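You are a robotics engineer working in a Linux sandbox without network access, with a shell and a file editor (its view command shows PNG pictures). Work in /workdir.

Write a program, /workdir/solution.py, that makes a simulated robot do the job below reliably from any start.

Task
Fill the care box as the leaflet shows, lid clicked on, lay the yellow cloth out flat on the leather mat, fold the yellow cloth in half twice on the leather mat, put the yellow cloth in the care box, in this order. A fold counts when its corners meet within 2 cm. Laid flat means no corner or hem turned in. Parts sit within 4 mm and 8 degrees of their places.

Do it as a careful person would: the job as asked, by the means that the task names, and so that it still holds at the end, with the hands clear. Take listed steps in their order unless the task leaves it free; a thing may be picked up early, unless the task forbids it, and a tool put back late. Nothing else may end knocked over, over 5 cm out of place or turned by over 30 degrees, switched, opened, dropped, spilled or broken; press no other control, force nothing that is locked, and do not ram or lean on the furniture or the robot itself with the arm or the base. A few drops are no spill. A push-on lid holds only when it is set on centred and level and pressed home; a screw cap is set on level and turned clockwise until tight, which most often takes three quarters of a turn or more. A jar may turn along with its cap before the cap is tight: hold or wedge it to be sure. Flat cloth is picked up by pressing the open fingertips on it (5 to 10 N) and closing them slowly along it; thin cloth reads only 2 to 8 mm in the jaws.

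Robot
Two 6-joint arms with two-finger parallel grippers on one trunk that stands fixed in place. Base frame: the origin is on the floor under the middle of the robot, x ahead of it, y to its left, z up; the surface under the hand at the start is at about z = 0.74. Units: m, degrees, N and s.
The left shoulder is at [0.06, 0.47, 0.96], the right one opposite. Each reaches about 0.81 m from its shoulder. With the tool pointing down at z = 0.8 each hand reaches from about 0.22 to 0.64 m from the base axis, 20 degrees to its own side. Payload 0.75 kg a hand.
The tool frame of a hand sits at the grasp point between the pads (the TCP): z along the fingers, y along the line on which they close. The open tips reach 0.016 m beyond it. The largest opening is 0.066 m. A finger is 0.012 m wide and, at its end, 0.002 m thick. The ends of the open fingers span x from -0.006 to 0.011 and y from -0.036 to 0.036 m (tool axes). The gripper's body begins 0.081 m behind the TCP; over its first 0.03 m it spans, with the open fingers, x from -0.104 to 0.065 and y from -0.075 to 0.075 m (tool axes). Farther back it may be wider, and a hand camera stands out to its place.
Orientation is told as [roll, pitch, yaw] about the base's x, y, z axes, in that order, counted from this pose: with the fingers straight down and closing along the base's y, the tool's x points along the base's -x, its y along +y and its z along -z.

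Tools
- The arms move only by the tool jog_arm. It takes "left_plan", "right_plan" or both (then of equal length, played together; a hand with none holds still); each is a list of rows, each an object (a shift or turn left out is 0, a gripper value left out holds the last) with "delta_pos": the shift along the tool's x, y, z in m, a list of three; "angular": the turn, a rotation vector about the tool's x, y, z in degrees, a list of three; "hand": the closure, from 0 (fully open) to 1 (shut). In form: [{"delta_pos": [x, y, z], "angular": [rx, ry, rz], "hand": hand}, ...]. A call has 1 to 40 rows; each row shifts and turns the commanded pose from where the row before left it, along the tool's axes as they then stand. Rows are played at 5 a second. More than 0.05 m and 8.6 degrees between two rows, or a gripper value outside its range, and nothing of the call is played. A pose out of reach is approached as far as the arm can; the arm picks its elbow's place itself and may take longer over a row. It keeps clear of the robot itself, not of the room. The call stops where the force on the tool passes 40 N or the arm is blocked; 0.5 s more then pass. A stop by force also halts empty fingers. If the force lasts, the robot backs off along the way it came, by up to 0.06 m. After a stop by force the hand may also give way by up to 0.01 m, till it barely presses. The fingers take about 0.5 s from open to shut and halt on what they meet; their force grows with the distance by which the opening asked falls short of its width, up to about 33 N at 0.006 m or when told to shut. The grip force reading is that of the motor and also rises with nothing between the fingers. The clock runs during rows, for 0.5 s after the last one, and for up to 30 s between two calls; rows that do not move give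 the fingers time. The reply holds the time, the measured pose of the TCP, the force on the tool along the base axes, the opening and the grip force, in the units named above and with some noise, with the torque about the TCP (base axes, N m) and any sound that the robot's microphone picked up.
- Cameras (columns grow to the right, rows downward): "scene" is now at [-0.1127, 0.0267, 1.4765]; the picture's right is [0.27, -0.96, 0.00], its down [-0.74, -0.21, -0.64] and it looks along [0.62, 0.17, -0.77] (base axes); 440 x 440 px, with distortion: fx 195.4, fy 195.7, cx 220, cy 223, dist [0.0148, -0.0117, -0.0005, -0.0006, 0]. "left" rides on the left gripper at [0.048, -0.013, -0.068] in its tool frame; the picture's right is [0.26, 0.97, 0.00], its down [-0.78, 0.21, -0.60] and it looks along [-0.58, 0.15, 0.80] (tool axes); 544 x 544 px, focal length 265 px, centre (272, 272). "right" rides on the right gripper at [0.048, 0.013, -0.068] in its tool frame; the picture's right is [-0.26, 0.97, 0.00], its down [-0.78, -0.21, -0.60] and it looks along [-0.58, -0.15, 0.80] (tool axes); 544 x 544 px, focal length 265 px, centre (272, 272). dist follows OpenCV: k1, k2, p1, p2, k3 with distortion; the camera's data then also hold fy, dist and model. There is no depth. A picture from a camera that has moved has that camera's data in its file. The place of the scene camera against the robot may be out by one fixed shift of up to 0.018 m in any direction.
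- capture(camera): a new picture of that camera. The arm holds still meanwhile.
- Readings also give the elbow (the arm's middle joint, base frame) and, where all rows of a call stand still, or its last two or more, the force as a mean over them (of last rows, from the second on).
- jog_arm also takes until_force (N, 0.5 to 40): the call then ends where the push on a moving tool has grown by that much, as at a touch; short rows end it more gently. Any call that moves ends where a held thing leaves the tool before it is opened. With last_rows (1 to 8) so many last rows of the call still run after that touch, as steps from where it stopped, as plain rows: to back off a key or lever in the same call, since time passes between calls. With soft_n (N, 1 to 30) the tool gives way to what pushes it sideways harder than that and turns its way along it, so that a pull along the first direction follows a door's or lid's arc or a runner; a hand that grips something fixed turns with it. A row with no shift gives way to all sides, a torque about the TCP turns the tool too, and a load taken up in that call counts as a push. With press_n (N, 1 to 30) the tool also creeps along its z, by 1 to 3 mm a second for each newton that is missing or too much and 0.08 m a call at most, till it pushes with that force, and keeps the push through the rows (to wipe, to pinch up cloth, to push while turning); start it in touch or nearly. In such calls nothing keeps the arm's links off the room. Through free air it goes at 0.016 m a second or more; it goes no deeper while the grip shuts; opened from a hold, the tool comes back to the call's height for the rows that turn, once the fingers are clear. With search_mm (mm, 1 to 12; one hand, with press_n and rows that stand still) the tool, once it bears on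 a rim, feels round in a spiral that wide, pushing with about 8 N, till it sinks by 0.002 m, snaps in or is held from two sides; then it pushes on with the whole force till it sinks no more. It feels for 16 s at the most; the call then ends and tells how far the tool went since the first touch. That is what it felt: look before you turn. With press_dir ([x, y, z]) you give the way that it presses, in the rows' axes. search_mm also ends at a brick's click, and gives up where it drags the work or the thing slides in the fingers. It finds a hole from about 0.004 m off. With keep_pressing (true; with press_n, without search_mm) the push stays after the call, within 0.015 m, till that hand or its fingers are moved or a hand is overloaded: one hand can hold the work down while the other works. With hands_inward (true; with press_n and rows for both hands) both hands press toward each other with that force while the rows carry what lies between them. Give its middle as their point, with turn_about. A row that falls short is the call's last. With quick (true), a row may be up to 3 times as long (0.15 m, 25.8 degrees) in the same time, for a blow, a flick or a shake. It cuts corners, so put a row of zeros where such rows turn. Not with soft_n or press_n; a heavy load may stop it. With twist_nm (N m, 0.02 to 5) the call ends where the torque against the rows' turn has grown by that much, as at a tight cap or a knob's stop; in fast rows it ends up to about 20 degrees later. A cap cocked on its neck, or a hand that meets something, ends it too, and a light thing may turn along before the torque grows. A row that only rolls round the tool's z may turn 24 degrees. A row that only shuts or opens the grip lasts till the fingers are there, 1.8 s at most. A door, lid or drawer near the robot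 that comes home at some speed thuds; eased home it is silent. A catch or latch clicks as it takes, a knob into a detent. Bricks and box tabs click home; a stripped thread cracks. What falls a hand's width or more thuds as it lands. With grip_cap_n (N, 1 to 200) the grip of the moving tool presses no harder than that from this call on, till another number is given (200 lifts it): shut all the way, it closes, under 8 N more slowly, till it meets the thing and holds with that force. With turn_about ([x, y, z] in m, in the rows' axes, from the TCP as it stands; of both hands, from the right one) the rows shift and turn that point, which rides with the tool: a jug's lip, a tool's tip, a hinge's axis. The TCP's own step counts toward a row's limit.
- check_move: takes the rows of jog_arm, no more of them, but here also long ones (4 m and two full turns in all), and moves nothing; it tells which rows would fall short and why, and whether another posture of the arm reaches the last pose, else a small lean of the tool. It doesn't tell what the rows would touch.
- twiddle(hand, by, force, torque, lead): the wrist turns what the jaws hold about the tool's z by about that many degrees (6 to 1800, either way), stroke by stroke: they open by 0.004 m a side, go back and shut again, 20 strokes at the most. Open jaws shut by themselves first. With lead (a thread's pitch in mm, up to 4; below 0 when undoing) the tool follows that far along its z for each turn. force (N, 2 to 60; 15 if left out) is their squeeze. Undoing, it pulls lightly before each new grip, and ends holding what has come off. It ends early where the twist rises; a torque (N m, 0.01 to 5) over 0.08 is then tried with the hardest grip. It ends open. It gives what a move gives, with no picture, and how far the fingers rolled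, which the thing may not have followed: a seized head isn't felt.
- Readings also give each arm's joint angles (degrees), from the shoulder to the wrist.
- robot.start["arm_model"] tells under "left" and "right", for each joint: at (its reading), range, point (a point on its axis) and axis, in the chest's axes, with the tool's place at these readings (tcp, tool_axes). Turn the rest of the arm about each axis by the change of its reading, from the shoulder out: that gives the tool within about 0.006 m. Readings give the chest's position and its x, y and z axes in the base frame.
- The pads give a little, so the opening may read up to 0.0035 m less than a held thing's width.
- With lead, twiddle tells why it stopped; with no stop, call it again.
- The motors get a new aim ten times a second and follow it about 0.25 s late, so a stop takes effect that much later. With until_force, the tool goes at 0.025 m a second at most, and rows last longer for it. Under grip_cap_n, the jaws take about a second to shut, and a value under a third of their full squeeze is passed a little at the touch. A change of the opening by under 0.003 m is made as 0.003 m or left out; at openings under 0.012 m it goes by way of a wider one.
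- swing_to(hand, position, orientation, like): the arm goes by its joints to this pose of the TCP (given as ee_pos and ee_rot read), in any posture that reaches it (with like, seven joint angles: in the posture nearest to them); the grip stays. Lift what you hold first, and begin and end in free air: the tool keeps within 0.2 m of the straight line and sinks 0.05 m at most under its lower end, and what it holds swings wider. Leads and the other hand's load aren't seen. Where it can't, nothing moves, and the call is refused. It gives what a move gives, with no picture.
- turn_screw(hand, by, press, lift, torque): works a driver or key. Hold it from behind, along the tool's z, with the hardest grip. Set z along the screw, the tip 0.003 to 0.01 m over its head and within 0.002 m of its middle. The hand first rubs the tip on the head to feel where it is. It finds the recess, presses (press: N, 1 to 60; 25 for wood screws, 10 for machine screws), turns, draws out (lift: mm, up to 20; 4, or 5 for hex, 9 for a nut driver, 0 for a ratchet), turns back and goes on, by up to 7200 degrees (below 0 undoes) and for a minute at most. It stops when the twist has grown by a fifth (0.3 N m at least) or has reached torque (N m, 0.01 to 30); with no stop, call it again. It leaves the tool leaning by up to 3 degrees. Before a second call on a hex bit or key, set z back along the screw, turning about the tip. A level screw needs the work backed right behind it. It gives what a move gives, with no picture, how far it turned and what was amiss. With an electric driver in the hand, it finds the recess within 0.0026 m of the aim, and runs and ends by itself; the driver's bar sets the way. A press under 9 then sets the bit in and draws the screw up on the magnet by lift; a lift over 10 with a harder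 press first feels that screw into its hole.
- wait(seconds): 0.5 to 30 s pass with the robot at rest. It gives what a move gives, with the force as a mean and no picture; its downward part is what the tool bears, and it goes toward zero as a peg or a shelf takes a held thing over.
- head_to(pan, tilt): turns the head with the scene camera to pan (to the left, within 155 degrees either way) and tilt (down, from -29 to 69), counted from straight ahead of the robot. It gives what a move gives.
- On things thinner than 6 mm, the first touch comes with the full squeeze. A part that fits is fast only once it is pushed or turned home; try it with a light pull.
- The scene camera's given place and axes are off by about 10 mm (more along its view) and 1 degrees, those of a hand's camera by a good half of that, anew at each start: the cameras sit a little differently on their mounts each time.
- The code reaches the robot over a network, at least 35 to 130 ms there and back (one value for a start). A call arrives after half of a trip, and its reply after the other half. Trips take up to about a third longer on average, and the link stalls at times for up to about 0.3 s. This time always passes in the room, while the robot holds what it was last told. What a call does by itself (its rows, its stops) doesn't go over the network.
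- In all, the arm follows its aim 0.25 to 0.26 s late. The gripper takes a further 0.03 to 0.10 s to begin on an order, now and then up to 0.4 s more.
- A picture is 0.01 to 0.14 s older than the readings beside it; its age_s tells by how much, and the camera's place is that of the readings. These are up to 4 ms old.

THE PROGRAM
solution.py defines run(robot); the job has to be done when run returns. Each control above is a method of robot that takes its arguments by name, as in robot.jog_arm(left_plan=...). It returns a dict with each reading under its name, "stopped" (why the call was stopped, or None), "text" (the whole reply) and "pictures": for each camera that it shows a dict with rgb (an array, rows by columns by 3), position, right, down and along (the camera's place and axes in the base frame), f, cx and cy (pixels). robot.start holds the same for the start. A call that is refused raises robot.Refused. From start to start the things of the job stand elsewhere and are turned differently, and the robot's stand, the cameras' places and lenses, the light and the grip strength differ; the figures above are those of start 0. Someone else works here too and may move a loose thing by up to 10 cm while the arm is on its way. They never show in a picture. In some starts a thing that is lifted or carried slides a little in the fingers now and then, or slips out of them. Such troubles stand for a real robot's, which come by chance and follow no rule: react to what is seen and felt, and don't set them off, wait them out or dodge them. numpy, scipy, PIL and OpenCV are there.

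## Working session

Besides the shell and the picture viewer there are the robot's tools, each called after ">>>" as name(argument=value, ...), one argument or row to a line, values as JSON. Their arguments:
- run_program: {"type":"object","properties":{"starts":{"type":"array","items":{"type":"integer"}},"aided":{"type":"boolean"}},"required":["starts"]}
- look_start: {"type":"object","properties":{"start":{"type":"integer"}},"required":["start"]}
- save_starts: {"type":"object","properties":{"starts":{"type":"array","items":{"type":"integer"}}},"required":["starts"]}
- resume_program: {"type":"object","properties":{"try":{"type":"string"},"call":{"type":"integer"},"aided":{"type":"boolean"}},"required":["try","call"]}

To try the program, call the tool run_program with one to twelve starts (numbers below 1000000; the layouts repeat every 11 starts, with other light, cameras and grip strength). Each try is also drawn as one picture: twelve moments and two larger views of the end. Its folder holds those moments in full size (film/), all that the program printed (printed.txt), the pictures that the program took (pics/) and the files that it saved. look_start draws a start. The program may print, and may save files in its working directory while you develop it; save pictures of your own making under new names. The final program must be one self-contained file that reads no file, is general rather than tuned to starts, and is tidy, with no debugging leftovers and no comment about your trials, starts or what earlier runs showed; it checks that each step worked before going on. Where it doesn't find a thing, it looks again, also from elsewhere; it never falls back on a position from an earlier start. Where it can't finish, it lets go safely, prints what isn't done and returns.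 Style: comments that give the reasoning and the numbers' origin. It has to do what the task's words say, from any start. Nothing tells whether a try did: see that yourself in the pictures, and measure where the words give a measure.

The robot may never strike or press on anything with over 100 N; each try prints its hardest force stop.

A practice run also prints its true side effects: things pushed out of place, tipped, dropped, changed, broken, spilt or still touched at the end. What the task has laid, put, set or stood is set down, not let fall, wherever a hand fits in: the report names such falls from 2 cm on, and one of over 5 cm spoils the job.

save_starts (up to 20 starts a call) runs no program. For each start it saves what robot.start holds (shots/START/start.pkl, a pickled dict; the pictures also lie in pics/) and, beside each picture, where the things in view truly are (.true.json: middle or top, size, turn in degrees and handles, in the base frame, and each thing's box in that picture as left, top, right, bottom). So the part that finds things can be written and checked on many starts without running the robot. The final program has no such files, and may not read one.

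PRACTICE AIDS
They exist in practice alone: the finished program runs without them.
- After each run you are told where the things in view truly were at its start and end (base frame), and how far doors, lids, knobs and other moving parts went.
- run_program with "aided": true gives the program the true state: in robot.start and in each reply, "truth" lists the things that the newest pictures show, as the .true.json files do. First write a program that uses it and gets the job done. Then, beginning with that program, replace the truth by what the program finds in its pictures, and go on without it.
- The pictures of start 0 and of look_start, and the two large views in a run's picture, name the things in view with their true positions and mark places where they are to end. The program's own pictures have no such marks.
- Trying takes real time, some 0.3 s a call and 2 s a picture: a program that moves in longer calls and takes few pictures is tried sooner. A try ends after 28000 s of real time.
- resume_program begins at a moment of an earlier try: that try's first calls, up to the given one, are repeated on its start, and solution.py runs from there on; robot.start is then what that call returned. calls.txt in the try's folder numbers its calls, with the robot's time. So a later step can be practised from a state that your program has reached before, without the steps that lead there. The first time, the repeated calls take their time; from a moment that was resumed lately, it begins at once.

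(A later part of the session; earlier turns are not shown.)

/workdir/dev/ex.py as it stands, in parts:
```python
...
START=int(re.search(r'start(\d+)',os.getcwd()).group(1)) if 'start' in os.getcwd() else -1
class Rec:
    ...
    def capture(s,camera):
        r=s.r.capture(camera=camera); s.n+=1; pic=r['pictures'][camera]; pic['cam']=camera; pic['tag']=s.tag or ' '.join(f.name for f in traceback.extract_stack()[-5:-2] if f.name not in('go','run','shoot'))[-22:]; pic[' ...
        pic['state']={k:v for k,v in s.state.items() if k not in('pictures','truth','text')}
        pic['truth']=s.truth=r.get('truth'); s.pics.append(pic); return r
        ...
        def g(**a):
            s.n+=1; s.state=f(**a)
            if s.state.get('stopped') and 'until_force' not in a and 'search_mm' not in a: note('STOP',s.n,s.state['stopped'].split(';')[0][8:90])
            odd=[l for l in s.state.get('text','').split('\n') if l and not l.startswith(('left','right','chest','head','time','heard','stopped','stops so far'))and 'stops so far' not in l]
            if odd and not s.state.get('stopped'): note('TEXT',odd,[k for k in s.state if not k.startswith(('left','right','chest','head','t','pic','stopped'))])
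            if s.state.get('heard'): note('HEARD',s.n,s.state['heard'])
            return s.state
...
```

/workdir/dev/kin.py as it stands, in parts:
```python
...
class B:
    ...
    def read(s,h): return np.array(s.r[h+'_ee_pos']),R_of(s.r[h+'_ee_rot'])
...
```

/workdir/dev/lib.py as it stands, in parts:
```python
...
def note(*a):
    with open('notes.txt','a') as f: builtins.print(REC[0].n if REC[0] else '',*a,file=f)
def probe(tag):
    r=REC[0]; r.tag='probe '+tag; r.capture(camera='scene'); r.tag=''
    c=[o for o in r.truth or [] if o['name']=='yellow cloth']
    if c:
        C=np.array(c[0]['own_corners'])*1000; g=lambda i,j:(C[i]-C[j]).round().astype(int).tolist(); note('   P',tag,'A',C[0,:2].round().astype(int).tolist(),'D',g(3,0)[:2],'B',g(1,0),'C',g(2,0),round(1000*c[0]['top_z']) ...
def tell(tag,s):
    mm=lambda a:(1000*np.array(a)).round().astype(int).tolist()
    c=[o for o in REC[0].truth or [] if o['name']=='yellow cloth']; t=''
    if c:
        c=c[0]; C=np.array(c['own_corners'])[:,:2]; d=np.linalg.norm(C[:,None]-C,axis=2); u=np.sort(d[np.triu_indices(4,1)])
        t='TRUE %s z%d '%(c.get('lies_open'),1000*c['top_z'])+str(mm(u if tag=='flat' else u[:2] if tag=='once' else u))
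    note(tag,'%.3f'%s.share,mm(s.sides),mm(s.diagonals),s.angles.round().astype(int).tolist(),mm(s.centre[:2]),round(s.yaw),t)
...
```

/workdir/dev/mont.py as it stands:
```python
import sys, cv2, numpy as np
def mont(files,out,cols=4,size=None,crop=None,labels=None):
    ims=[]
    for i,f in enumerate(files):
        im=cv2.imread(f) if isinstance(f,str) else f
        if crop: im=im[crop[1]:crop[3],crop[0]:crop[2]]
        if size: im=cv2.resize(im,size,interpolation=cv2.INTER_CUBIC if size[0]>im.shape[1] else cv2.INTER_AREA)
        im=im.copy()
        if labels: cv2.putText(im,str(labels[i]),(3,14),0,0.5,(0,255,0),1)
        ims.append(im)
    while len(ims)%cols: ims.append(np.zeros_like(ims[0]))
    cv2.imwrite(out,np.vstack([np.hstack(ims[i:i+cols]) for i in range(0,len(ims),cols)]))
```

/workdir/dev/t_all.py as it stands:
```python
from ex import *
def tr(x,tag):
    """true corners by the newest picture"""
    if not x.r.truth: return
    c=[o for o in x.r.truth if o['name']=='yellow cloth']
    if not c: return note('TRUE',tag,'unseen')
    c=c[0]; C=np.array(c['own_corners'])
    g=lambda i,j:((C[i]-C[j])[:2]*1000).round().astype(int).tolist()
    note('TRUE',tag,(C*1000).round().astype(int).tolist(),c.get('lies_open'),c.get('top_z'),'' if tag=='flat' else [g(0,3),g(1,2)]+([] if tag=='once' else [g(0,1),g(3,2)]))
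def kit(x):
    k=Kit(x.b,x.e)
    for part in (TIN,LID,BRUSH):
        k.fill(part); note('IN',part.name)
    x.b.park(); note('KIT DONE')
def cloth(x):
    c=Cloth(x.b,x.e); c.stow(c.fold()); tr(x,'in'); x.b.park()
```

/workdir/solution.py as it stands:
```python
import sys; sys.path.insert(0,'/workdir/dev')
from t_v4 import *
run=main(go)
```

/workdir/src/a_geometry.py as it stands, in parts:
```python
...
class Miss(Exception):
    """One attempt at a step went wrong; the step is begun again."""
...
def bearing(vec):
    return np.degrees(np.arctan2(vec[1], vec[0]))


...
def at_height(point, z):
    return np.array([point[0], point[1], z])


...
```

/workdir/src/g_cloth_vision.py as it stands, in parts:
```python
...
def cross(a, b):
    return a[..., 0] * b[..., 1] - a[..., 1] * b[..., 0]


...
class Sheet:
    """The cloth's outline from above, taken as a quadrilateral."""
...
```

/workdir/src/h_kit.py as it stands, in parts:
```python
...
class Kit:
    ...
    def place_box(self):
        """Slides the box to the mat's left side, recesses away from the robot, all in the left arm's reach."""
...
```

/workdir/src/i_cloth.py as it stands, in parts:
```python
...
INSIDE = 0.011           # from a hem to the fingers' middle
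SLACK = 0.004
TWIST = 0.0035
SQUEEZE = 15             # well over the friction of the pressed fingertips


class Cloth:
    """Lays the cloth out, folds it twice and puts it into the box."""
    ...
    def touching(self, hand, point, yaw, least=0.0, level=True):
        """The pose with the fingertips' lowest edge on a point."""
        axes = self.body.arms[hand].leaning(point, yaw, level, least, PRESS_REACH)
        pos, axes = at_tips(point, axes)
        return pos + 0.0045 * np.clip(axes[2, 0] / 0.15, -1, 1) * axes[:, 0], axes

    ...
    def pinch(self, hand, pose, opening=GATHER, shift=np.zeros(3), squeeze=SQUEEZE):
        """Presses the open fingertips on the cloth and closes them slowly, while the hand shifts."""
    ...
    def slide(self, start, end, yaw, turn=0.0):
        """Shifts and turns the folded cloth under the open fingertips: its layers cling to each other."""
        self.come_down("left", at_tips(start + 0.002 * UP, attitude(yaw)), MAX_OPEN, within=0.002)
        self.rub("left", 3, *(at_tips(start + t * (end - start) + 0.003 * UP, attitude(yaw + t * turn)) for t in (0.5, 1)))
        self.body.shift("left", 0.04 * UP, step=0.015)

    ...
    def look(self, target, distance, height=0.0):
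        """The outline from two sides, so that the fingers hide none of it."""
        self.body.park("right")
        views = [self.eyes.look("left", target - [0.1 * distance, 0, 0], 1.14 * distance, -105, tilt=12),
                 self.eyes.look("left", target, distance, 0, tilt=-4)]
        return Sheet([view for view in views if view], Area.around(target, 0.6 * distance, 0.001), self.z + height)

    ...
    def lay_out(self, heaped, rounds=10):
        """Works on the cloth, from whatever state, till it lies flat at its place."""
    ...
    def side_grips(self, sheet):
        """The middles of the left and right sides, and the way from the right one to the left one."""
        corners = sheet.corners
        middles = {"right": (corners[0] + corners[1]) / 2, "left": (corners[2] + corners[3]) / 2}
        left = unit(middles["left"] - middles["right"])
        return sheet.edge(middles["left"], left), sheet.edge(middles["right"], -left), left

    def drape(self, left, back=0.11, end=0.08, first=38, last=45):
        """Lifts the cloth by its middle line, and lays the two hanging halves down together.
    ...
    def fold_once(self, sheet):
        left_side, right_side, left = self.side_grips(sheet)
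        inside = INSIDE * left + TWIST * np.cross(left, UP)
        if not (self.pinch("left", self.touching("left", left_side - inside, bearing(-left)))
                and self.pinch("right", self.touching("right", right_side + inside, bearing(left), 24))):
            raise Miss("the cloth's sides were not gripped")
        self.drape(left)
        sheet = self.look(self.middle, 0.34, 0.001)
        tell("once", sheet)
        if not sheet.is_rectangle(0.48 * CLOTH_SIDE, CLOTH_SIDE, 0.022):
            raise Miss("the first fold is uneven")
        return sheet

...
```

View /workdir/dev/m.png

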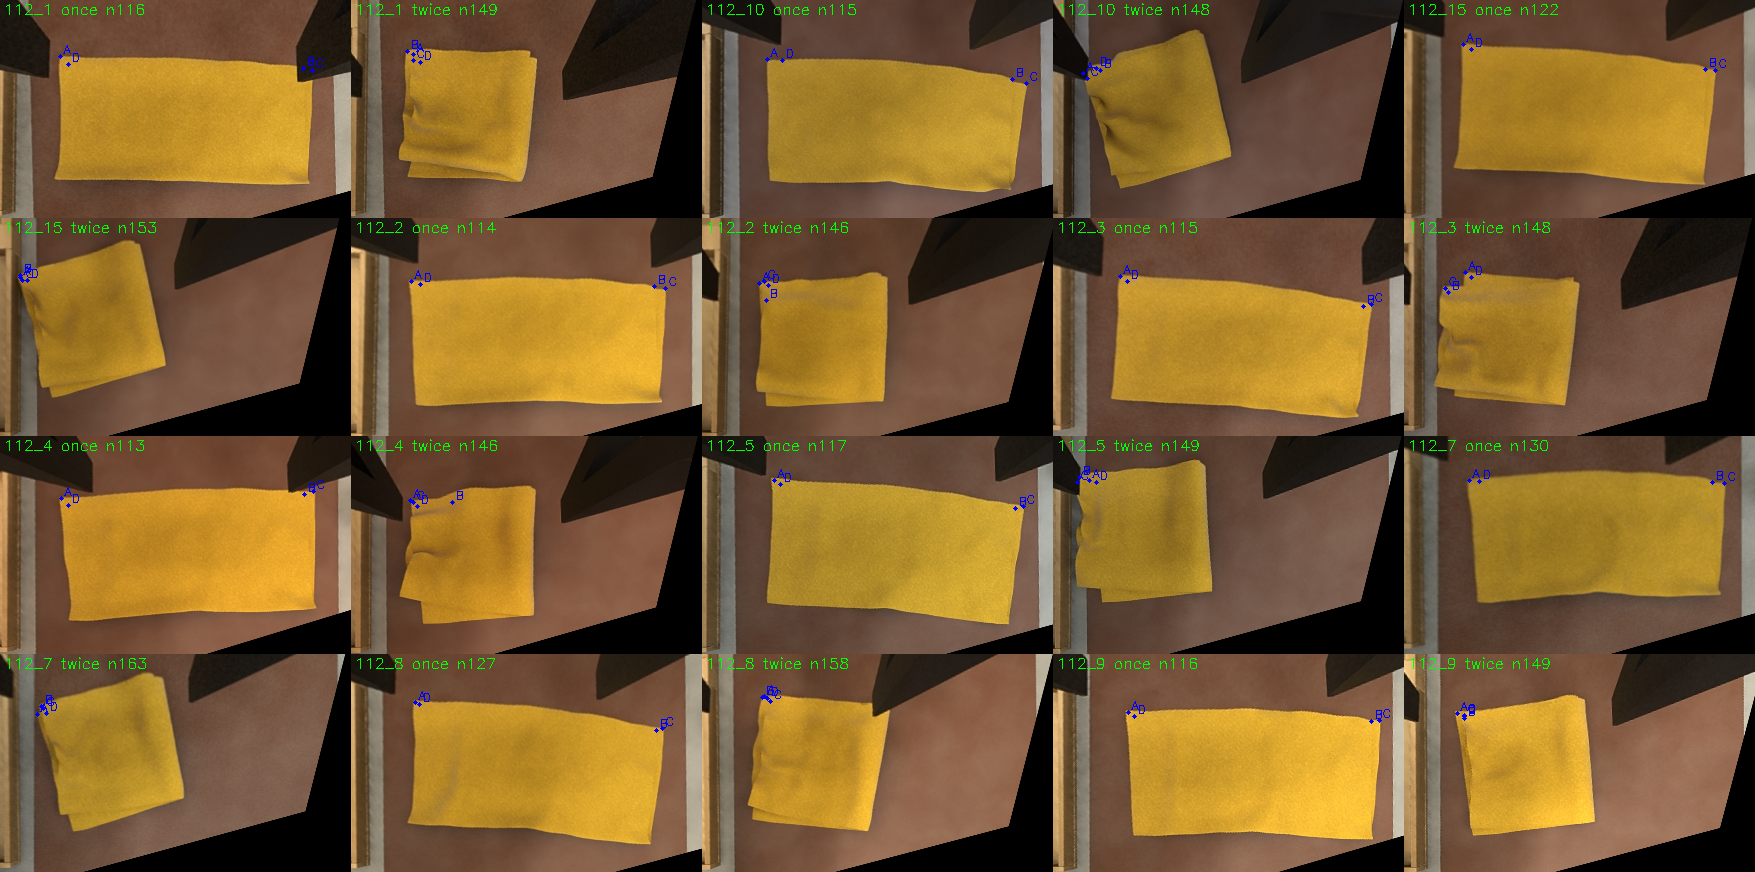

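```bash
cd /workdir; cat dev/t_tent.py dev/t_two.py dev/t_flip.py | cut -c1-260; ls -lt dev/*.py | head -30 | awk '{print $8,$9}' | tr '\n' ' '; grep -v "   pinch\|   width" runs/112_start8/notes.txt | head -14 | cut -c1-200; grep -v "   pinch\|File\|^    " runs/112_start6/notes.txt | head -14 | cut -c1-200
```

```text
from t_all import *
def tent(c,s,a=0.0,w=0.05,back=0.04,end=0.1,lean=45):
    b=c.body; left=s.left
    spot=s.corners.mean(0)+a*s.ahead
    ok=c.pinch('left',c.touching('left',at_height(spot,c.z+0.002),s.yaw),w)
    if b.width('left')>0.005: note('full',b.shut('left',200))
    tips,axes=b.fingertips('left'),b.pose('left')[1]
    def at(d,h,l):
        turn=rot(np.radians(l)*np.cross(UP,left)); return {'left':(tips+d*left+h*UP-TIP*turn@axes[:,2],turn@axes)}
    c.carry(at(0,0.165,0),step=0.015); probe('up')
    c.carry(at(-back-0.01,0.16,20),*(at((end+back)*t-back,0.135-0.119*t,20+(lean-20)*t) for t in np.linspace(0,1,6)),step=0.012); probe('down')
    c.let_go(['left'],0.02,0.025)
    s=c.look(tips+(end-0.06)*left,0.28,0.004); tell('twice',s); return s
def go(x):
    c=Cloth(x.b,x.e); b=x.b; J=nextjob()
    s=c.look(c.middle,0.34,0.001); s=tent(c,s,**J); tr(x,'twice')
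from t_all import *
def spin(c,s,by=90,shift=(0.0,-0.075),force=3):
    b=c.body; place=s.centre+[*shift,0]; first=s.yaw
    c.come_down('left',at_tips(s.centre+0.002*UP,attitude(first)),MAX_OPEN,within=0.002)
    c.rub('left',force,*(at_tips(s.centre+t*(place-s.centre)+0.003*UP,attitude(first+t*by)) for t in (0.5,1)))
    b.shift('left',0.04*UP,step=0.015)
    s=c.look(place,0.36,0.001); tell('once',s); return s
def tent2(c,sheet,leans=(22,33),ins=(0.013,0.011),w=0.05,order=('right','left'),end=0.085,back=0.04,low=0.016,slack=0.003):
    body,corners=c.body,sheet.corners
    middles = {"right": (corners[0] + corners[1]) / 2, "left": (corners[2] + corners[3]) / 2}
    left = unit(middles["left"] - middles["right"]); near = np.cross(UP, left)
    spots = {"left": sheet.edge(middles["left"], left) - ins[0] * left, "right": sheet.edge(middles["right"], -left) + ins[1] * left}
    poses={'left':c.touching("left", spots["left"], bearing(-left),leans[0]),'right':c.touching("right", spots["right"], bearing(left), leans[1])}
    for h in order:
        if not c.pinch(h,poses[h],w,squeeze=200): raise Miss('grip')
    held = {hand: (body.fingertips(hand), body.pose(hand)[1]) for hand in HANDS}
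    def both(nearer, height, lean):
        turn = rot(np.radians(lean) * np.cross(UP, near))
        return {hand: (tips + nearer * near + height * UP + slack/2*left*(1 if hand=='right' else -1) - TIP * turn @ axes[:, 2], turn @ axes) for hand, (tips, axes) in held.items()}
    c.carry(both(0, 0.05, 0), step=0.015); body.robot.tag='lift'; c.eyes.shoot('left'); body.robot.tag=''; probe('lift')
    c.carry(both(0, 0.165, 0), step=0.015); probe('up')
    c.carry(both(-back-0.01, 0.16, 20), *(both((end+back) * t - back, 0.135 - (0.135-low) * t, 20 + 25 * t) for t in np.linspace(0, 1, 6)), step=0.012); probe('down')
    c.let_go(HANDS, 0.02, 0.025)
    s=c.look(sheet.centre, 0.28, 0.004); tell('twice',s); return s
def go(x):
    c=Cloth(x.b,x.e); b=x.b; J=nextjob()
    if J.pop('spin',0): s=spin(c,c.look(c.middle,0.34,0.001))
    else: s=c.look(c.middle+[0,-0.07,0],0.36,0.001)
    tent2(c,s,**J); tr(x,'twice')
import sys; sys.path.insert(0,'/workdir/dev')
from lib import *
s=pickle.load(open('shots/0/start.pkl','rb')); a=Arm('left',s); b=Arm('right',s)
for q in ([10,20,90,20,40,30],[10,20,90,-20,-20,-130],[-30,20,100,60,100,160]): print(a.inverse(*a.forward(q)),b.inverse(*b.forward(q)))
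for r in sorted(glob.glob('runs/05[34]_start*')):
    d,V=views(r[5:]); st=int(r.split('start')[1]); out=r[5:]
    for i,p in enumerate(d['pics'][:26]):
        t=tpose(d,i,'care box',st) if p['truth'] else None
        if t is None: continue
        if p['cam']=='scene' and i in(0,18,20,22):
            v=V(i); b=rough_box(v); t0=time.time()
            sc=[BOX.align(v,b+[0,0,0,f,0,0],0.012,4)[0] for f in (0,180)]
            out+=' s%d:%d(%.2f %.2f)'%(i,wrap(b[3]-t[3]),*sc)
        elif 'find_box' in p['tag']:
            v=V(i); b=rough_box(V(i-1)); b[2]=d['cal']['mat'][2]+0.0205
            sc=[BOX.align(v,b+[0,0,0,f,0,0],0.015,4) for f in (0,180)]
            out+=' l%d:%d(%.2f %.2f)%s'%(i,wrap(b[3]-t[3]),sc[0][0],sc[1][0],((max(sc,key=lambda x:x[0])[1]-t)[:2]*1000).round())
    print(out)
16:27 dev/t_v4.py 16:27 dev/lib.py 15:53 dev/build.py 15:50 dev/t_f1.py 15:40 dev/t_v3.py 15:23 dev/t_tri.py 15:01 dev/sc.py 14:43 dev/t_v2.py 14:21 dev/lg.py 13:44 dev/t_v1.py 13:30 dev/at.py 12:53 dev/t_all.py 12:41 dev/t_pl.py 12:33 dev/t_st.py 11:48 dev/t_two.py 11:17 dev/t_tent.py 11:07 dev/t_ip.py 11:02 dev/t_f2.py 10:51 dev/t_eg.py 10:28 dev/t_sp.py 10:09 dev/st.py 09:46 dev/pp.py 09:43 dev/ex.py 09:22 dev/t_z.py 08:48 dev/tv.py 08:19 dev/t_in.py 08:13 dev/t_kit.py 08:12 dev/t_reg.py 08:10 dev/t_k2.py 08:09 dev/t_box.py 36    tips [[491.0, -173.0], [322.0, -97.0]]
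36 rough [ 0.394 -0.101  0.748] 0.22
39    take right [492.0, -171.0] True [131, -142]
51    take left [327.0, -110.0] True [25, -70]
64    take left [312.0, -151.0] True [54, -51]
72    yaws {'left': np.float64(-90.0), 'right': np.float64(-90.00000000000004)}
99 flat 0.966 [284, 286, 293, 286] [413, 400] [107, 107, 97, 100] [426, 240] -1 TRUE 0.97 z750 [283, 286, 291, 293, 401, 415]
127 once 0.486 [137, 297, 144, 287] [327, 320] [98, 104, 94, 95] [421, 249] -5 TRUE 0.5 z756 [5, 8]
134    P shut A [506, 386] D [-3, -4] B [-56, -281, 4] C [-66, -285, -2] 775
138    P landed A [512, 389] D [-3, -4] B [-52, -79, 35] C [-49, -81, 34] 789
144    P free A [512, 389] D [-3, -4] B [-5, 3, 1] C [-12, -11, 2] 773
158 twice 0.253 [147, 147, 145, 138] [201, 207] [105, 102, 108, 106] [431, 331] -5 TRUE 0.26 z767 [2, 4, 5, 6, 9, 10]
37    tips [[490.0, -227.0], [321.0, -150.0]]
37 rough [ 0.395 -0.157  0.748] 0.21
40    take right [490.0, -227.0] True [131, -143]
48    width 0.0022
52    take left [331.0, -171.0] True [23, -67]
60    width 0.0018
60    yaws {'left': np.float64(-90.0), 'right': np.float64(-90.00000000000004)}
112 flat 0.770 [229, 288, 229, 284] [372, 360] [101, 109, 97, 109] [358, 203] 3 TRUE 0.8 z749 [232, 232, 280, 289, 355, 379]
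123    tips [[239.0, 46.0], [469.0, 57.0], [473.0, 344.0]]
123 rough [0.349 0.197 0.748] 0.83
126    take left [474.0, 345.0] True [-88, -179]
134    width 0.002
137    line 0.274
143    take left [367.0, 60.0] True [130, 37]
```

```bash
cd /workdir; python3 - <<'E'
s=open('src/i_cloth.py').read()
s=s.replace('''        inside = INSIDE * left + TWIST * np.cross(left, UP)
        if not (self.pinch("left", self.touching("left", left_side - inside, bearing(-left)))
                and self.pinch("right", self.touching("right", right_side + inside, bearing(left), 24))):''','''        ahead = np.cross(left, UP)
        if not (self.pinch("left", self.touching("left", left_side - INSIDE * left + (LEDGE - TWIST) * ahead, bearing(-left)))
                and self.pinch("right", self.touching("right", right_side + INSIDE * left + (LEDGE + TWIST) * ahead, bearing(left), 24))):''')
s=s.replace('TWIST = 0.0035\n','TWIST = 0.0035\nLEDGE = 0.006\n')
open('src/i_cloth.py','w').write(s)
s=open('dev/lib.py').read()
s=s.replace("""'B',g(1,0),'C',g(2,0),round(1000*c[0]['top_z']))""","""*(('CB',g(2,1)[:2]) if abs(C[0]-C[1]).max()>150 else ('B',g(1,0),'C',g(2,0))),round(1000*c[0]['top_z']))""")
open('dev/lib.py','w').write(s)
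E
cat > dev/t_v5.py <<'E'
from t_all import *
def snap(x,tag,h='left'):
    x.r.tag='snap '+tag; x.r.capture(camera=h); x.r.tag=''
def fold2(x,c,s,ins=0.0045,leans=(22,33),w=0.044):
    b=c.body
    place=at_height([c.middle[0]-0.005,c.middle[1]-0.08],s.centre[2])
    c.slide(s.centre,place,s.yaw,90-s.yaw)
    s=c.look(place,0.36,0.001); tell('spun',s); probe('spun')
    L,R,left=c.side_grips(s)
    if not c.pinch('left',c.touching('left',L-ins*left,bearing(-left),leans[0]),w): raise Miss('left')
    snap(x,'shut')
    if not c.pinch('right',c.touching('right',R+0.008*left,bearing(left),leans[1]),w): raise Miss('right')
    carry=c.carry; k=[0]
    def spy(*a,**o):
        carry(*a,**o); probe(('up','down')[k[0]]); k[0]+=1
    c.carry=spy; c.drape(left); c.carry=carry
    s=c.look(s.centre,0.28,0.004); tell('twice',s); probe('end')
def go(x):
    c=Cloth(x.b,x.e); i=START if START<11 else 11
    Kit(x.b,x.e).place_box()
    s=c.lay_out(True,1)
    Sheet.is_rectangle=lambda *a:True
    s=c.fold_once(s); probe('once')
    J=dict(ins=(0.003,0.006)[i%2],w=(0.044,0.055)[i//2%2]); note(J)
    fold2(x,c,s,**J)
E
sed -i 's/t_v4/t_v5/' solution.py; sed -i "s/u if tag=='flat' else u\[:2\] if tag=='once'/u if tag=='flat' else u[:2] if tag in('once','spun')/" dev/lib.py
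cat > dev/n2.sh <<'E'
#!/bin/bash
# n2.sh RUN pattern [tail]: chosen notes, one line per start
for d in $(ls -d /workdir/runs/$1_start* | sort -t t -k3 -n); do echo -n "== ${d##*start}: "; grep "$2" $d/notes.txt | tail -${3:-20} | sed 's/, /,/g; s/  */ /g; s/^[0-9]* //; s/^\(once\|twice\|spun\|flat\).*TRUE/\1/; s/width 0.0*/w/; s/^P //'"; s/'//g" | cut -c1-120 | tr '\n' '|'; echo; done
E
chmod +x dev/n2.sh
```

```text
(no output)
```

>>> run_program(
  starts=[1,2,3,4,5,7,9,10],
  aided=true,
)

```text
start 1: the program ran to its end; ended at 243 s after 143 calls; force stops 0; side effects: care cloth is still touched; picture: runs/113_start1/film.png
truly, at the start (base frame, m): care box middle [0.425, 0.459, 0.752], turned 81.0 degrees; polish tin middle [0.517, -0.023, 0.759], turned -69.0 degrees; polish brush middle [0.651, -0.134, 0.757], turned 77.0 degrees; polish tin lid middle [0.557, -0.11, 0.745], turned 173.0 degrees; yellow cloth middle [0.389, -0.132, 0.758], its own corners [[0.358, -0.022, 0.741], [0.364, -0.124, 0.741], [0.49, -0.229, 0.741], [0.319, -0.151, 0.741]], 24% lying open; leather mat top [0.455, 0.195, 0.742], turned -90.0 degrees; care box top [0.461, 0.453, 0.746], turned 81.0 degrees; drip pan middle [0.315, -0.26, 0.745], turned -90.0 degrees; drip pan middle [0.41, -0.26, 0.745], turned -90.0 degrees; drip pan middle [0.315, -0.355, 0.745], turned -90.0 degrees; drip pan middle [0.5, -0.307, 0.745], turned -90.0 degrees; drip pan middle [0.41, -0.355, 0.745], turned -90.0 degrees; short candle arm middle [0.585, -0.32, 0.767], turned -90.0 degrees
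truly, at the end (base frame, m): care box middle [0.46, 0.501, 0.751], turned -92.0 degrees; polish brush middle [0.651, -0.134, 0.757], turned 77.0 degrees; yellow cloth middle [0.478, 0.088, 0.799], its own corners [[0.506, 0.152, 0.743], [0.515, 0.145, 0.746], [0.523, 0.161, 0.743], [0.516, 0.148, 0.743]], 13% lying open; leather mat top [0.455, 0.195, 0.742], turned -90.0 degrees; care box top [0.423, 0.502, 0.745], turned -92.0 degrees; drip pan middle [0.41, -0.26, 0.745], turned -90.0 degrees; drip pan middle [0.315, -0.26, 0.745], turned -90.0 degrees; care kit leaflet middle [0.821, 0.238, 0.873], turned -90.0 degrees; drip pan middle [0.5, -0.307, 0.745], turned -90.0 degrees; short candle arm middle [0.585, -0.32, 0.767], turned -90.0 degrees; drip pan middle [0.41, -0.355, 0.745], turned -90.0 degrees; drip pan middle [0.315, -0.355, 0.745], turned -90.0 degrees
Miss('the cloth slipped')

start 2: the program ran to its end; ended at 284 s after 168 calls; force stops 0; side effects: none; picture: runs/113_start2/film.png
truly, at the start (base frame, m): care box middle [0.457, 0.382, 0.753], turned 84.0 degrees; polish tin middle [0.476, -0.088, 0.759], turned -104.0 degrees; polish brush middle [0.615, -0.075, 0.757], turned -3.0 degrees; polish tin lid middle [0.607, -0.167, 0.745], turned 68.0 degrees; yellow cloth middle [0.389, -0.132, 0.758], its own corners [[0.358, -0.022, 0.741], [0.364, -0.124, 0.741], [0.49, -0.229, 0.741], [0.319, -0.151, 0.741]], 24% lying open; leather mat top [0.455, 0.195, 0.742], turned -90.0 degrees; care box top [0.494, 0.378, 0.747], turned 84.0 degrees; drip pan middle [0.315, -0.26, 0.745], turned -90.0 degrees; drip pan middle [0.41, -0.26, 0.745], turned -90.0 degrees; drip pan middle [0.5, -0.307, 0.745], turned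 -90.0 degrees; drip pan middle [0.315, -0.355, 0.745], turned -90.0 degrees; drip pan middle [0.41, -0.355, 0.745], turned -90.0 degrees; short candle arm middle [0.585, -0.32, 0.767], turned -90.0 degrees
truly, at the end (base frame, m): care box middle [0.44, 0.503, 0.751], turned -91.0 degrees; polish tin middle [0.476, -0.088, 0.759], turned -104.0 degrees; polish brush middle [0.615, -0.075, 0.757], turned -3.0 degrees; polish tin lid middle [0.607, -0.167, 0.745], turned 68.0 degrees; yellow cloth middle [0.411, 0.106, 0.745], its own corners [[0.476, 0.165, 0.743], [0.489, 0.159, 0.745], [0.496, 0.179, 0.743], [0.483, 0.158, 0.743]], 28% lying open; leather mat top [0.455, 0.195, 0.742], turned -90.0 degrees; drip pan middle [0.315, -0.355, 0.745], turned -90.0 degrees; drip pan middle [0.41, -0.355, 0.745], turned -90.0 degrees; long candle arm middle [0.31, -0.595, 0.769], turned -90.0 degrees; drip pan middle [0.315, -0.26, 0.745], turned -90.0 degrees; drip pan middle [0.41, -0.26, 0.745], turned -90.0 degrees; drip pan middle [0.5, -0.307, 0.745], turned -90.0 degrees; candlestick foot middle [0.49, -0.595, 0.819], turned -90.0 degrees; short candle arm middle [0.585, -0.32, 0.767], turned -90.0 degrees

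start 3: the program ran to its end; ended at 250 s after 150 calls; force stops 0; side effects: care cloth is still touched; picture: runs/113_start3/film.png
truly, at the start (base frame, m): care box middle [0.387, 0.442, 0.752], turned -178.0 degrees; polish tin middle [0.661, 0.179, 0.76], turned -9.0 degrees; polish brush middle [0.559, -0.066, 0.757], turned -2.0 degrees; polish tin lid middle [0.614, -0.151, 0.745], turned 100.0 degrees; yellow cloth middle [0.389, -0.132, 0.758], its own corners [[0.358, -0.022, 0.741], [0.364, -0.124, 0.741], [0.49, -0.228, 0.741], [0.319, -0.151, 0.741]], 24% lying open; leather mat top [0.455, 0.195, 0.742], turned -90.0 degrees; care box top [0.385, 0.479, 0.746], turned -178.0 degrees; drip pan middle [0.315, -0.26, 0.745], turned -90.0 degrees; drip pan middle [0.41, -0.26, 0.745], turned -90.0 degrees; drip pan middle [0.5, -0.307, 0.745], turned -90.0 degrees; drip pan middle [0.315, -0.355, 0.745], turned -90.0 degrees; drip pan middle [0.41, -0.355, 0.745], turned -90.0 degrees; care kit leaflet middle [0.812, 0.159, 0.873], turned -87.0 degrees; short candle arm middle [0.585, -0.32, 0.767], turned -90.0 degrees
truly, at the end (base frame, m): care box middle [0.456, 0.502, 0.751], turned -90.0 degrees; polish tin middle [0.661, 0.179, 0.76], turned -9.0 degrees; polish brush middle [0.559, -0.066, 0.757], turned -2.0 degrees; polish tin lid middle [0.614, -0.151, 0.745], turned 100.0 degrees; yellow cloth middle [0.484, 0.099, 0.798], its own corners [[0.5, 0.144, 0.743], [0.52, 0.16, 0.75], [0.532, 0.183, 0.759], [0.524, 0.161, 0.743]], 13% lying open; leather mat top [0.455, 0.195, 0.742], turned -90.0 degrees; care box top [0.419, 0.501, 0.745], turned -90.0 degrees; drip pan middle [0.41, -0.26, 0.745], turned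 -90.0 degrees; care kit leaflet middle [0.812, 0.159, 0.873], turned -87.0 degrees; drip pan middle [0.315, -0.26, 0.745], turned -90.0 degrees; short candle arm middle [0.585, -0.32, 0.767], turned -90.0 degrees; drip pan middle [0.41, -0.355, 0.745], turned -90.0 degrees; drip pan middle [0.315, -0.355, 0.745], turned -90.0 degrees
Miss('the cloth slipped')

start 4: the program ran to its end; ended at 259 s after 153 calls; force stops 0; side effects: care cloth is still touched; picture: runs/113_start4/film.png
truly, at the start (base frame, m): care box middle [0.489, 0.428, 0.752], turned -101.0 degrees; polish tin middle [0.465, -0.044, 0.759], turned -2.0 degrees; polish brush middle [0.68, -0.155, 0.757], turned -9.0 degrees; polish tin lid middle [0.568, -0.142, 0.745], turned 91.0 degrees; yellow cloth middle [0.389, -0.132, 0.758], its own corners [[0.358, -0.022, 0.741], [0.364, -0.124, 0.741], [0.49, -0.229, 0.741], [0.319, -0.151, 0.741]], 24% lying open; leather mat top [0.455, 0.195, 0.742], turned -90.0 degrees; care box top [0.453, 0.435, 0.746], turned -101.0 degrees; long candle arm middle [0.31, -0.595, 0.769], turned -90.0 degrees; candlestick foot middle [0.49, -0.595, 0.819], turned -90.0 degrees
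truly, at the end (base frame, m): care box middle [0.44, 0.504, 0.751], turned -90.0 degrees; polish tin middle [0.465, -0.044, 0.759], turned -2.0 degrees; polish brush middle [0.68, -0.155, 0.757], turned -9.0 degrees; yellow cloth middle [0.5, 0.095, 0.788], its own corners [[0.503, 0.182, 0.743], [0.545, 0.164, 0.743], [0.546, 0.061, 0.743], [0.488, 0.083, 0.746]], 17% lying open; leather mat top [0.455, 0.195, 0.742], turned -90.0 degrees; care box top [0.403, 0.504, 0.745], turned -90.0 degrees; care kit leaflet middle [0.796, 0.173, 0.873], turned -96.0 degrees; drip pan middle [0.41, -0.26, 0.745], turned -90.0 degrees; drip pan middle [0.315, -0.26, 0.745], turned -90.0 degrees; drip pan middle [0.5, -0.307, 0.745], turned -90.0 degrees; short candle arm middle [0.585, -0.32, 0.767], turned -90.0 degrees; drip pan middle [0.41, -0.355, 0.745], turned -90.0 degrees; drip pan middle [0.315, -0.355, 0.745], turned -90.0 degrees
Miss('the cloth slipped')

start 5: the program ran to its end; ended at 268 s after 153 calls; force stops 0; side effects: care cloth is still touched; picture: runs/113_start5/film.png
truly, at the start (base frame, m): care box middle [0.471, 0.415, 0.753], turned -11.0 degrees; polish tin middle [0.521, -0.056, 0.759], turned 172.0 degrees; polish brush middle [0.608, -0.087, 0.757], turned 102.0 degrees; polish tin lid middle [0.522, -0.142, 0.745], turned 95.0 degrees; yellow cloth middle [0.389, -0.132, 0.758], its own corners [[0.358, -0.022, 0.741], [0.364, -0.124, 0.741], [0.49, -0.228, 0.741], [0.319, -0.151, 0.741]], 24% lying open; leather mat top [0.455, 0.195, 0.742], turned -90.0 degrees; care box top [0.464, 0.378, 0.747], turned -11.0 degrees; drip pan middle [0.315, -0.26, 0.745], turned -90.0 degrees; drip pan middle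 [0.41, -0.26, 0.745], turned -90.0 degrees; drip pan middle [0.315, -0.355, 0.745], turned -90.0 degrees; drip pan middle [0.5, -0.307, 0.745], turned -90.0 degrees; drip pan middle [0.41, -0.355, 0.745], turned -90.0 degrees; short candle arm middle [0.585, -0.32, 0.767], turned -90.0 degrees
truly, at the end (base frame, m): care box middle [0.449, 0.504, 0.751], turned -90.0 degrees; polish tin middle [0.521, -0.056, 0.759], turned 172.0 degrees; polish brush middle [0.608, -0.087, 0.757], turned 102.0 degrees; polish tin lid middle [0.522, -0.142, 0.745], turned 95.0 degrees; yellow cloth middle [0.494, 0.107, 0.795], its own corners [[0.52, 0.175, 0.743], [0.533, 0.165, 0.745], [0.54, 0.178, 0.743], [0.533, 0.17, 0.743]], 12% lying open; leather mat top [0.455, 0.195, 0.742], turned -90.0 degrees; care box top [0.412, 0.504, 0.745], turned -90.0 degrees; drip pan middle [0.41, -0.26, 0.745], turned -90.0 degrees; care kit leaflet middle [0.821, 0.158, 0.873], turned -92.0 degrees; drip pan middle [0.315, -0.26, 0.745], turned -90.0 degrees; drip pan middle [0.5, -0.307, 0.745], turned -90.0 degrees; short candle arm middle [0.585, -0.32, 0.767], turned -90.0 degrees; drip pan middle [0.41, -0.355, 0.745], turned -90.0 degrees; drip pan middle [0.315, -0.355, 0.745], turned -90.0 degrees
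Miss('the cloth slipped')

start 7: the program ran to its end; ended at 270 s after 146 calls; force stops 0; side effects: care cloth is still touched; picture: runs/113_start7/film.png
truly, at the start (base frame, m): care box middle [0.454, 0.416, 0.753], turned 59.0 degrees; polish tin middle [0.493, -0.046, 0.759], turned -85.0 degrees; polish brush middle [0.628, -0.075, 0.757], turned -74.0 degrees; polish tin lid middle [0.661, 0.113, 0.747], turned 31.0 degrees; yellow cloth middle [0.389, -0.132, 0.758], its own corners [[0.358, -0.022, 0.741], [0.364, -0.124, 0.741], [0.49, -0.229, 0.741], [0.319, -0.151, 0.741]], 24% lying open; leather mat top [0.455, 0.195, 0.742], turned -90.0 degrees; care box top [0.486, 0.397, 0.747], turned 59.0 degrees; drip pan middle [0.315, -0.26, 0.745], turned -90.0 degrees; drip pan middle [0.41, -0.26, 0.745], turned -90.0 degrees; drip pan middle [0.315, -0.355, 0.745], turned -90.0 degrees; drip pan middle [0.41, -0.355, 0.745], turned -90.0 degrees; drip pan middle [0.5, -0.307, 0.745], turned -90.0 degrees
truly, at the end (base frame, m): care box middle [0.442, 0.504, 0.751], turned -90.0 degrees; polish tin middle [0.493, -0.046, 0.759], turned -85.0 degrees; polish brush middle [0.628, -0.075, 0.757], turned -74.0 degrees; polish tin lid middle [0.661, 0.113, 0.747], turned 31.0 degrees; yellow cloth middle [0.489, 0.104, 0.79], its own corners [[0.521, 0.169, 0.743], [0.544, 0.151, 0.745], [0.546, 0.178, 0.743], [0.519, 0.159, 0.742]], 16% lying open; leather mat top [0.455, 0.195, 0.742], turned -90.0 degrees; care box top [0.405, 0.503, 0.745], turned -90.0 degrees; drip pan middle [0.41, -0.26, 0.745], turned -90.0 degrees; care kit leaflet middle [0.809, 0.185, 0.873], turned -90.0 degrees; drip pan middle [0.315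, -0.26, 0.745], turned -90.0 degrees; drip pan middle [0.5, -0.307, 0.745], turned -90.0 degrees; short candle arm middle [0.585, -0.32, 0.767], turned -90.0 degrees; drip pan middle [0.41, -0.355, 0.745], turned -90.0 degrees; drip pan middle [0.315, -0.355, 0.745], turned -90.0 degrees
Miss('the cloth slipped')

start 9: the program ran to its end; ended at 242 s after 144 calls; force stops 0; side effects: care cloth is still touched; picture: runs/113_start9/film.png
truly, at the start (base frame, m): care box middle [0.414, 0.419, 0.753], turned 177.0 degrees; polish tin middle [0.59, -0.036, 0.759], turned -91.0 degrees; polish brush middle [0.645, -0.203, 0.757], turned -90.0 degrees; polish tin lid middle [0.522, -0.143, 0.745], turned 49.0 degrees; yellow cloth middle [0.389, -0.132, 0.758], its own corners [[0.358, -0.022, 0.741], [0.364, -0.124, 0.741], [0.49, -0.229, 0.741], [0.319, -0.151, 0.741]], 24% lying open; leather mat top [0.455, 0.195, 0.742], turned -90.0 degrees; care box top [0.416, 0.456, 0.746], turned 177.0 degrees; long candle arm middle [0.31, -0.595, 0.769], turned -90.0 degrees; candlestick foot middle [0.49, -0.595, 0.819], turned -90.0 degrees; care kit leaflet middle [0.771, 0.144, 0.873], turned -89.0 degrees; drip pan middle [0.41, -0.355, 0.745], turned -90.0 degrees; drip pan middle [0.315, -0.355, 0.745], turned -90.0 degrees
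truly, at the end (base frame, m): care box middle [0.444, 0.503, 0.751], turned -90.0 degrees; polish tin middle [0.59, -0.036, 0.759], turned -91.0 degrees; polish brush middle [0.645, -0.203, 0.757], turned -90.0 degrees; polish tin lid middle [0.522, -0.143, 0.745], turned 49.0 degrees; yellow cloth middle [0.43, 0.1, 0.744], its own corners [[0.323, 0.212, 0.747], [0.574, 0.12, 0.744], [0.587, 0.136, 0.743], [0.32, 0.206, 0.743]], 50% lying open; leather mat top [0.455, 0.195, 0.742], turned -90.0 degrees; care box top [0.407, 0.503, 0.745], turned -90.0 degrees; care kit leaflet middle [0.771, 0.144, 0.873], turned -89.0 degrees; drip pan middle [0.315, -0.355, 0.745], turned -90.0 degrees; drip pan middle [0.41, -0.355, 0.745], turned -90.0 degrees; long candle arm middle [0.31, -0.595, 0.769], turned -90.0 degrees; drip pan middle [0.315, -0.26, 0.745], turned -90.0 degrees; drip pan middle [0.41, -0.26, 0.745], turned -90.0 degrees; drip pan middle [0.5, -0.307, 0.745], turned -90.0 degrees; candlestick foot middle [0.49, -0.595, 0.819], turned -90.0 degrees; short candle arm middle [0.585, -0.32, 0.767], turned -90.0 degrees
Miss('left')

start 10: the program ran to its end; ended at 239 s after 152 calls; force stops 0; side effects: care cloth is still touched; picture: runs/113_start10/film.png
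truly, at the start (base frame, m): care box middle [0.491, 0.42, 0.753], turned -123.0 degrees; polish tin middle [0.479, -0.052, 0.759], turned 141.0 degrees; polish brush middle [0.599, -0.077, 0.757], turned -94.0 degrees; polish tin lid middle [0.688, -0.198, 0.745], turned -65.0 degrees; yellow cloth middle [0.389, -0.132, 0.758], its own corners [[0.358, -0.022, 0.741], [0.364, -0.124, 0.741], [0.49, -0.229, 0.741], [0.319, -0.151, 0.741]], 24% lying open; leather mat top [0.455, 0.195, 0.742], turned -90.0 degrees; care box top [0.46, 0.441, 0.746], turned -123.0 degrees; drip pan middle [0.315, -0.26, 0.745], turned -90.0 degrees; drip pan middle [0.41, -0.26, 0.745], turned -90.0 degrees; drip pan middle [0.5, -0.307, 0.745], turned -90.0 degrees; drip pan middle [0.315, -0.355, 0.745], turned -90.0 degrees; drip pan middle [0.41, -0.355, 0.745], turned -90.0 degrees; short candle arm middle [0.585, -0.32, 0.767], turned -90.0 degrees
truly, at the end (base frame, m): care box middle [0.448, 0.503, 0.751], turned -90.0 degrees; polish tin middle [0.479, -0.052, 0.759], turned 141.0 degrees; polish brush middle [0.599, -0.077, 0.757], turned -94.0 degrees; polish tin lid middle [0.688, -0.198, 0.745], turned -65.0 degrees; yellow cloth middle [0.487, 0.09, 0.789], its own corners [[0.518, 0.162, 0.743], [0.519, 0.165, 0.743], [0.508, 0.101, 0.743], [0.505, 0.081, 0.743]], 17% lying open; leather mat top [0.455, 0.195, 0.742], turned -90.0 degrees; care box top [0.411, 0.503, 0.745], turned -90.0 degrees; drip pan middle [0.41, -0.26, 0.745], turned -90.0 degrees; care kit leaflet middle [0.8, 0.261, 0.873], turned -88.0 degrees; drip pan middle [0.315, -0.26, 0.745], turned -90.0 degrees; short candle arm middle [0.585, -0.32, 0.767], turned -90.0 degrees; drip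 pan middle [0.41, -0.355, 0.745], turned -90.0 degrees; drip pan middle [0.315, -0.355, 0.745], turned -90.0 degrees
Miss('the cloth slipped')
```

```bash
cd /workdir; dev/n2.sh 113 " once\| twice\|  P \| width\|SHORT\|STOP\|pinch\|ins" 11; python3 dev/at.py 113 'spun|twice' 5 0.22 -0.02 0.62 0.26 0.0012
```

```text
== 1: once 0.51 z758 [6,36]|once A [499,336] D [-4,5] CB [36,-1] 758|{ins: 0.006,w: 0.044}|spun A [295,196] D [-6,-3] CB [5,34] 759|pinch left [ 1.6 -0.6 0.2] 22|w22|pinch right [ 3.8 1.7 -0. ] 33|w18|up A [420,161] D [7,7] B [34,1,4] C [42,17,-5] 918|SHORT [(left,[467.0,169.0,865.0],[348.0,193.0,772.0]),(right,[444.0,45.0,855.0],[332.0,66.0,773.0])]|for t in np.linspace(0,1,6)),step=0.012)|
== 2: pinch left [ 3. -1.2 0.1] 22|w26|pinch right [ 2.1 1.7 -0.6] 33|w114|up A [437,172] D [3,-6] B [19,-2,3] C [31,18,2] 913|down A [476,165] D [7,-7] B [13,-6,1] C [19,14,0] 779|SHORT [(right,[246.0,-472.0,892.0],[330.0,-420.0,1080.0])]|SHORT [(left,[320.0,204.0,884.0],[373.0,186.0,976.0])]|SHORT [(left,[319.0,205.0,884.0],[418.0,86.0,951.0])]|twice 0.28 z764 [6,10,14,21,24,25]|end A [476,165] D [7,-7] B [13,-6,2] C [20,14,0] 764|
== 3: once 0.52 z757 [7,35]|once A [492,336] D [-4,6] CB [35,1] 757|{ins: 0.006,w: 0.055}|spun A [301,203] D [-6,-1] CB [6,35] 757|pinch left [ 2.3 -1.2 1.2] 22|w23|pinch right [2.3 4.2 1. ] 33|w23|up A [416,172] D [7,7] B [45,-12,20] C [66,17,26] 911|SHORT [(left,[468.0,168.0,865.0],[352.0,193.0,773.0]),(right,[438.0,49.0,860.0],[326.0,70.0,774.0])]|for t in np.linspace(0,1,6)),step=0.012)|
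== 4: once 0.51 z765 [6,27]|once A [484,341] D [-6,1] CB [27,1] 765|{ins: 0.003,w: 0.044}|spun A [291,193] D [-2,-6] CB [2,27] 764|pinch left [ 1. -1.1 -0.5] 22|w16|pinch right [1.1 2.8 0.2] 33|w27|up A [439,193] D [-46,-65] B [21,-17,1] C [34,-65,-33] 920|SHORT [(left,[484.0,178.0,866.0],[359.0,186.0,774.0]),(right,[460.0,50.0,859.0],[348.0,57.0,775.0])]|for t in np.linspace(0,1,6)),step=0.012)|
== 5: once 0.51 z768 [6,30]|once A [511,334] D [-5,4] CB [30,-3] 768|{ins: 0.006,w: 0.044}|spun A [291,188] D [-3,-4] CB [3,29] 767|pinch left [0.7 0.8 0.7] 22|w32|pinch right [2.4 2.1 0.9] 33|w29|up A [423,190] D [4,-6] B [18,-20,3] C [24,0,-6] 918|SHORT [(left,[486.0,175.0,870.0],[352.0,180.0,773.0]),(right,[468.0,48.0,865.0],[344.0,55.0,774.0])]|for t in np.linspace(0,1,6)),step=0.012)|
== 7: once 0.51 z757 [5,35]|once A [497,341] D [-5,2] CB [35,-2] 757|{ins: 0.006,w: 0.055}|spun A [295,190] D [-3,-5] CB [3,34] 757|pinch left [ 2.8 -3. 1.8] 22|w2|pinch right [2. 2.9 0.6] 33|w2|up A [425,179] D [5,-5] B [25,-26,11] C [30,10,11] 914|SHORT [(left,[469.0,161.0,858.0],[363.0,179.0,774.0]),(right,[447.0,45.0,853.0],[342.0,56.0,773.0])]|for t in np.linspace(0,1,6)),step=0.012)|
== 9: pinch left [-0.1 -1.5 0.8] 0|w2|pinch right [1.3 4.1 0.7] 24|w2|once 0.52 z758 [8,34]|once A [495,337] D [-8,0] CB [34,0] 758|{ins: 0.006,w: 0.044}|spun A [302,202] D [-3,-7] CB [6,31] 757|pinch left [-1.4 -2. 0.6] 22|w|if not c.pinch(left,c.touching(left,L-ins*left,bearing(-left),leans[0]),w): raise Miss(left)|
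== 10: once 0.51 z757 [12,13]|once A [490,340] D [-6,-12] CB [1,-12] 757|{ins: 0.003,w: 0.055}|spun A [287,205] D [12,-6] CB [11,-2] 757|pinch left [ 0.7 -0.8 -0.1] 22|w98|pinch right [2.9 2.9 0.5] 33|w26|up A [436,171] D [-31,-55] B [30,11,23] C [25,-29,-22] 916|SHORT [(left,[463.0,169.0,860.0],[353.0,191.0,773.0]),(right,[438.0,46.0,854.0],[335.0,60.0,774.0])]|for t in np.linspace(0,1,6)),step=0.012)|
9
```

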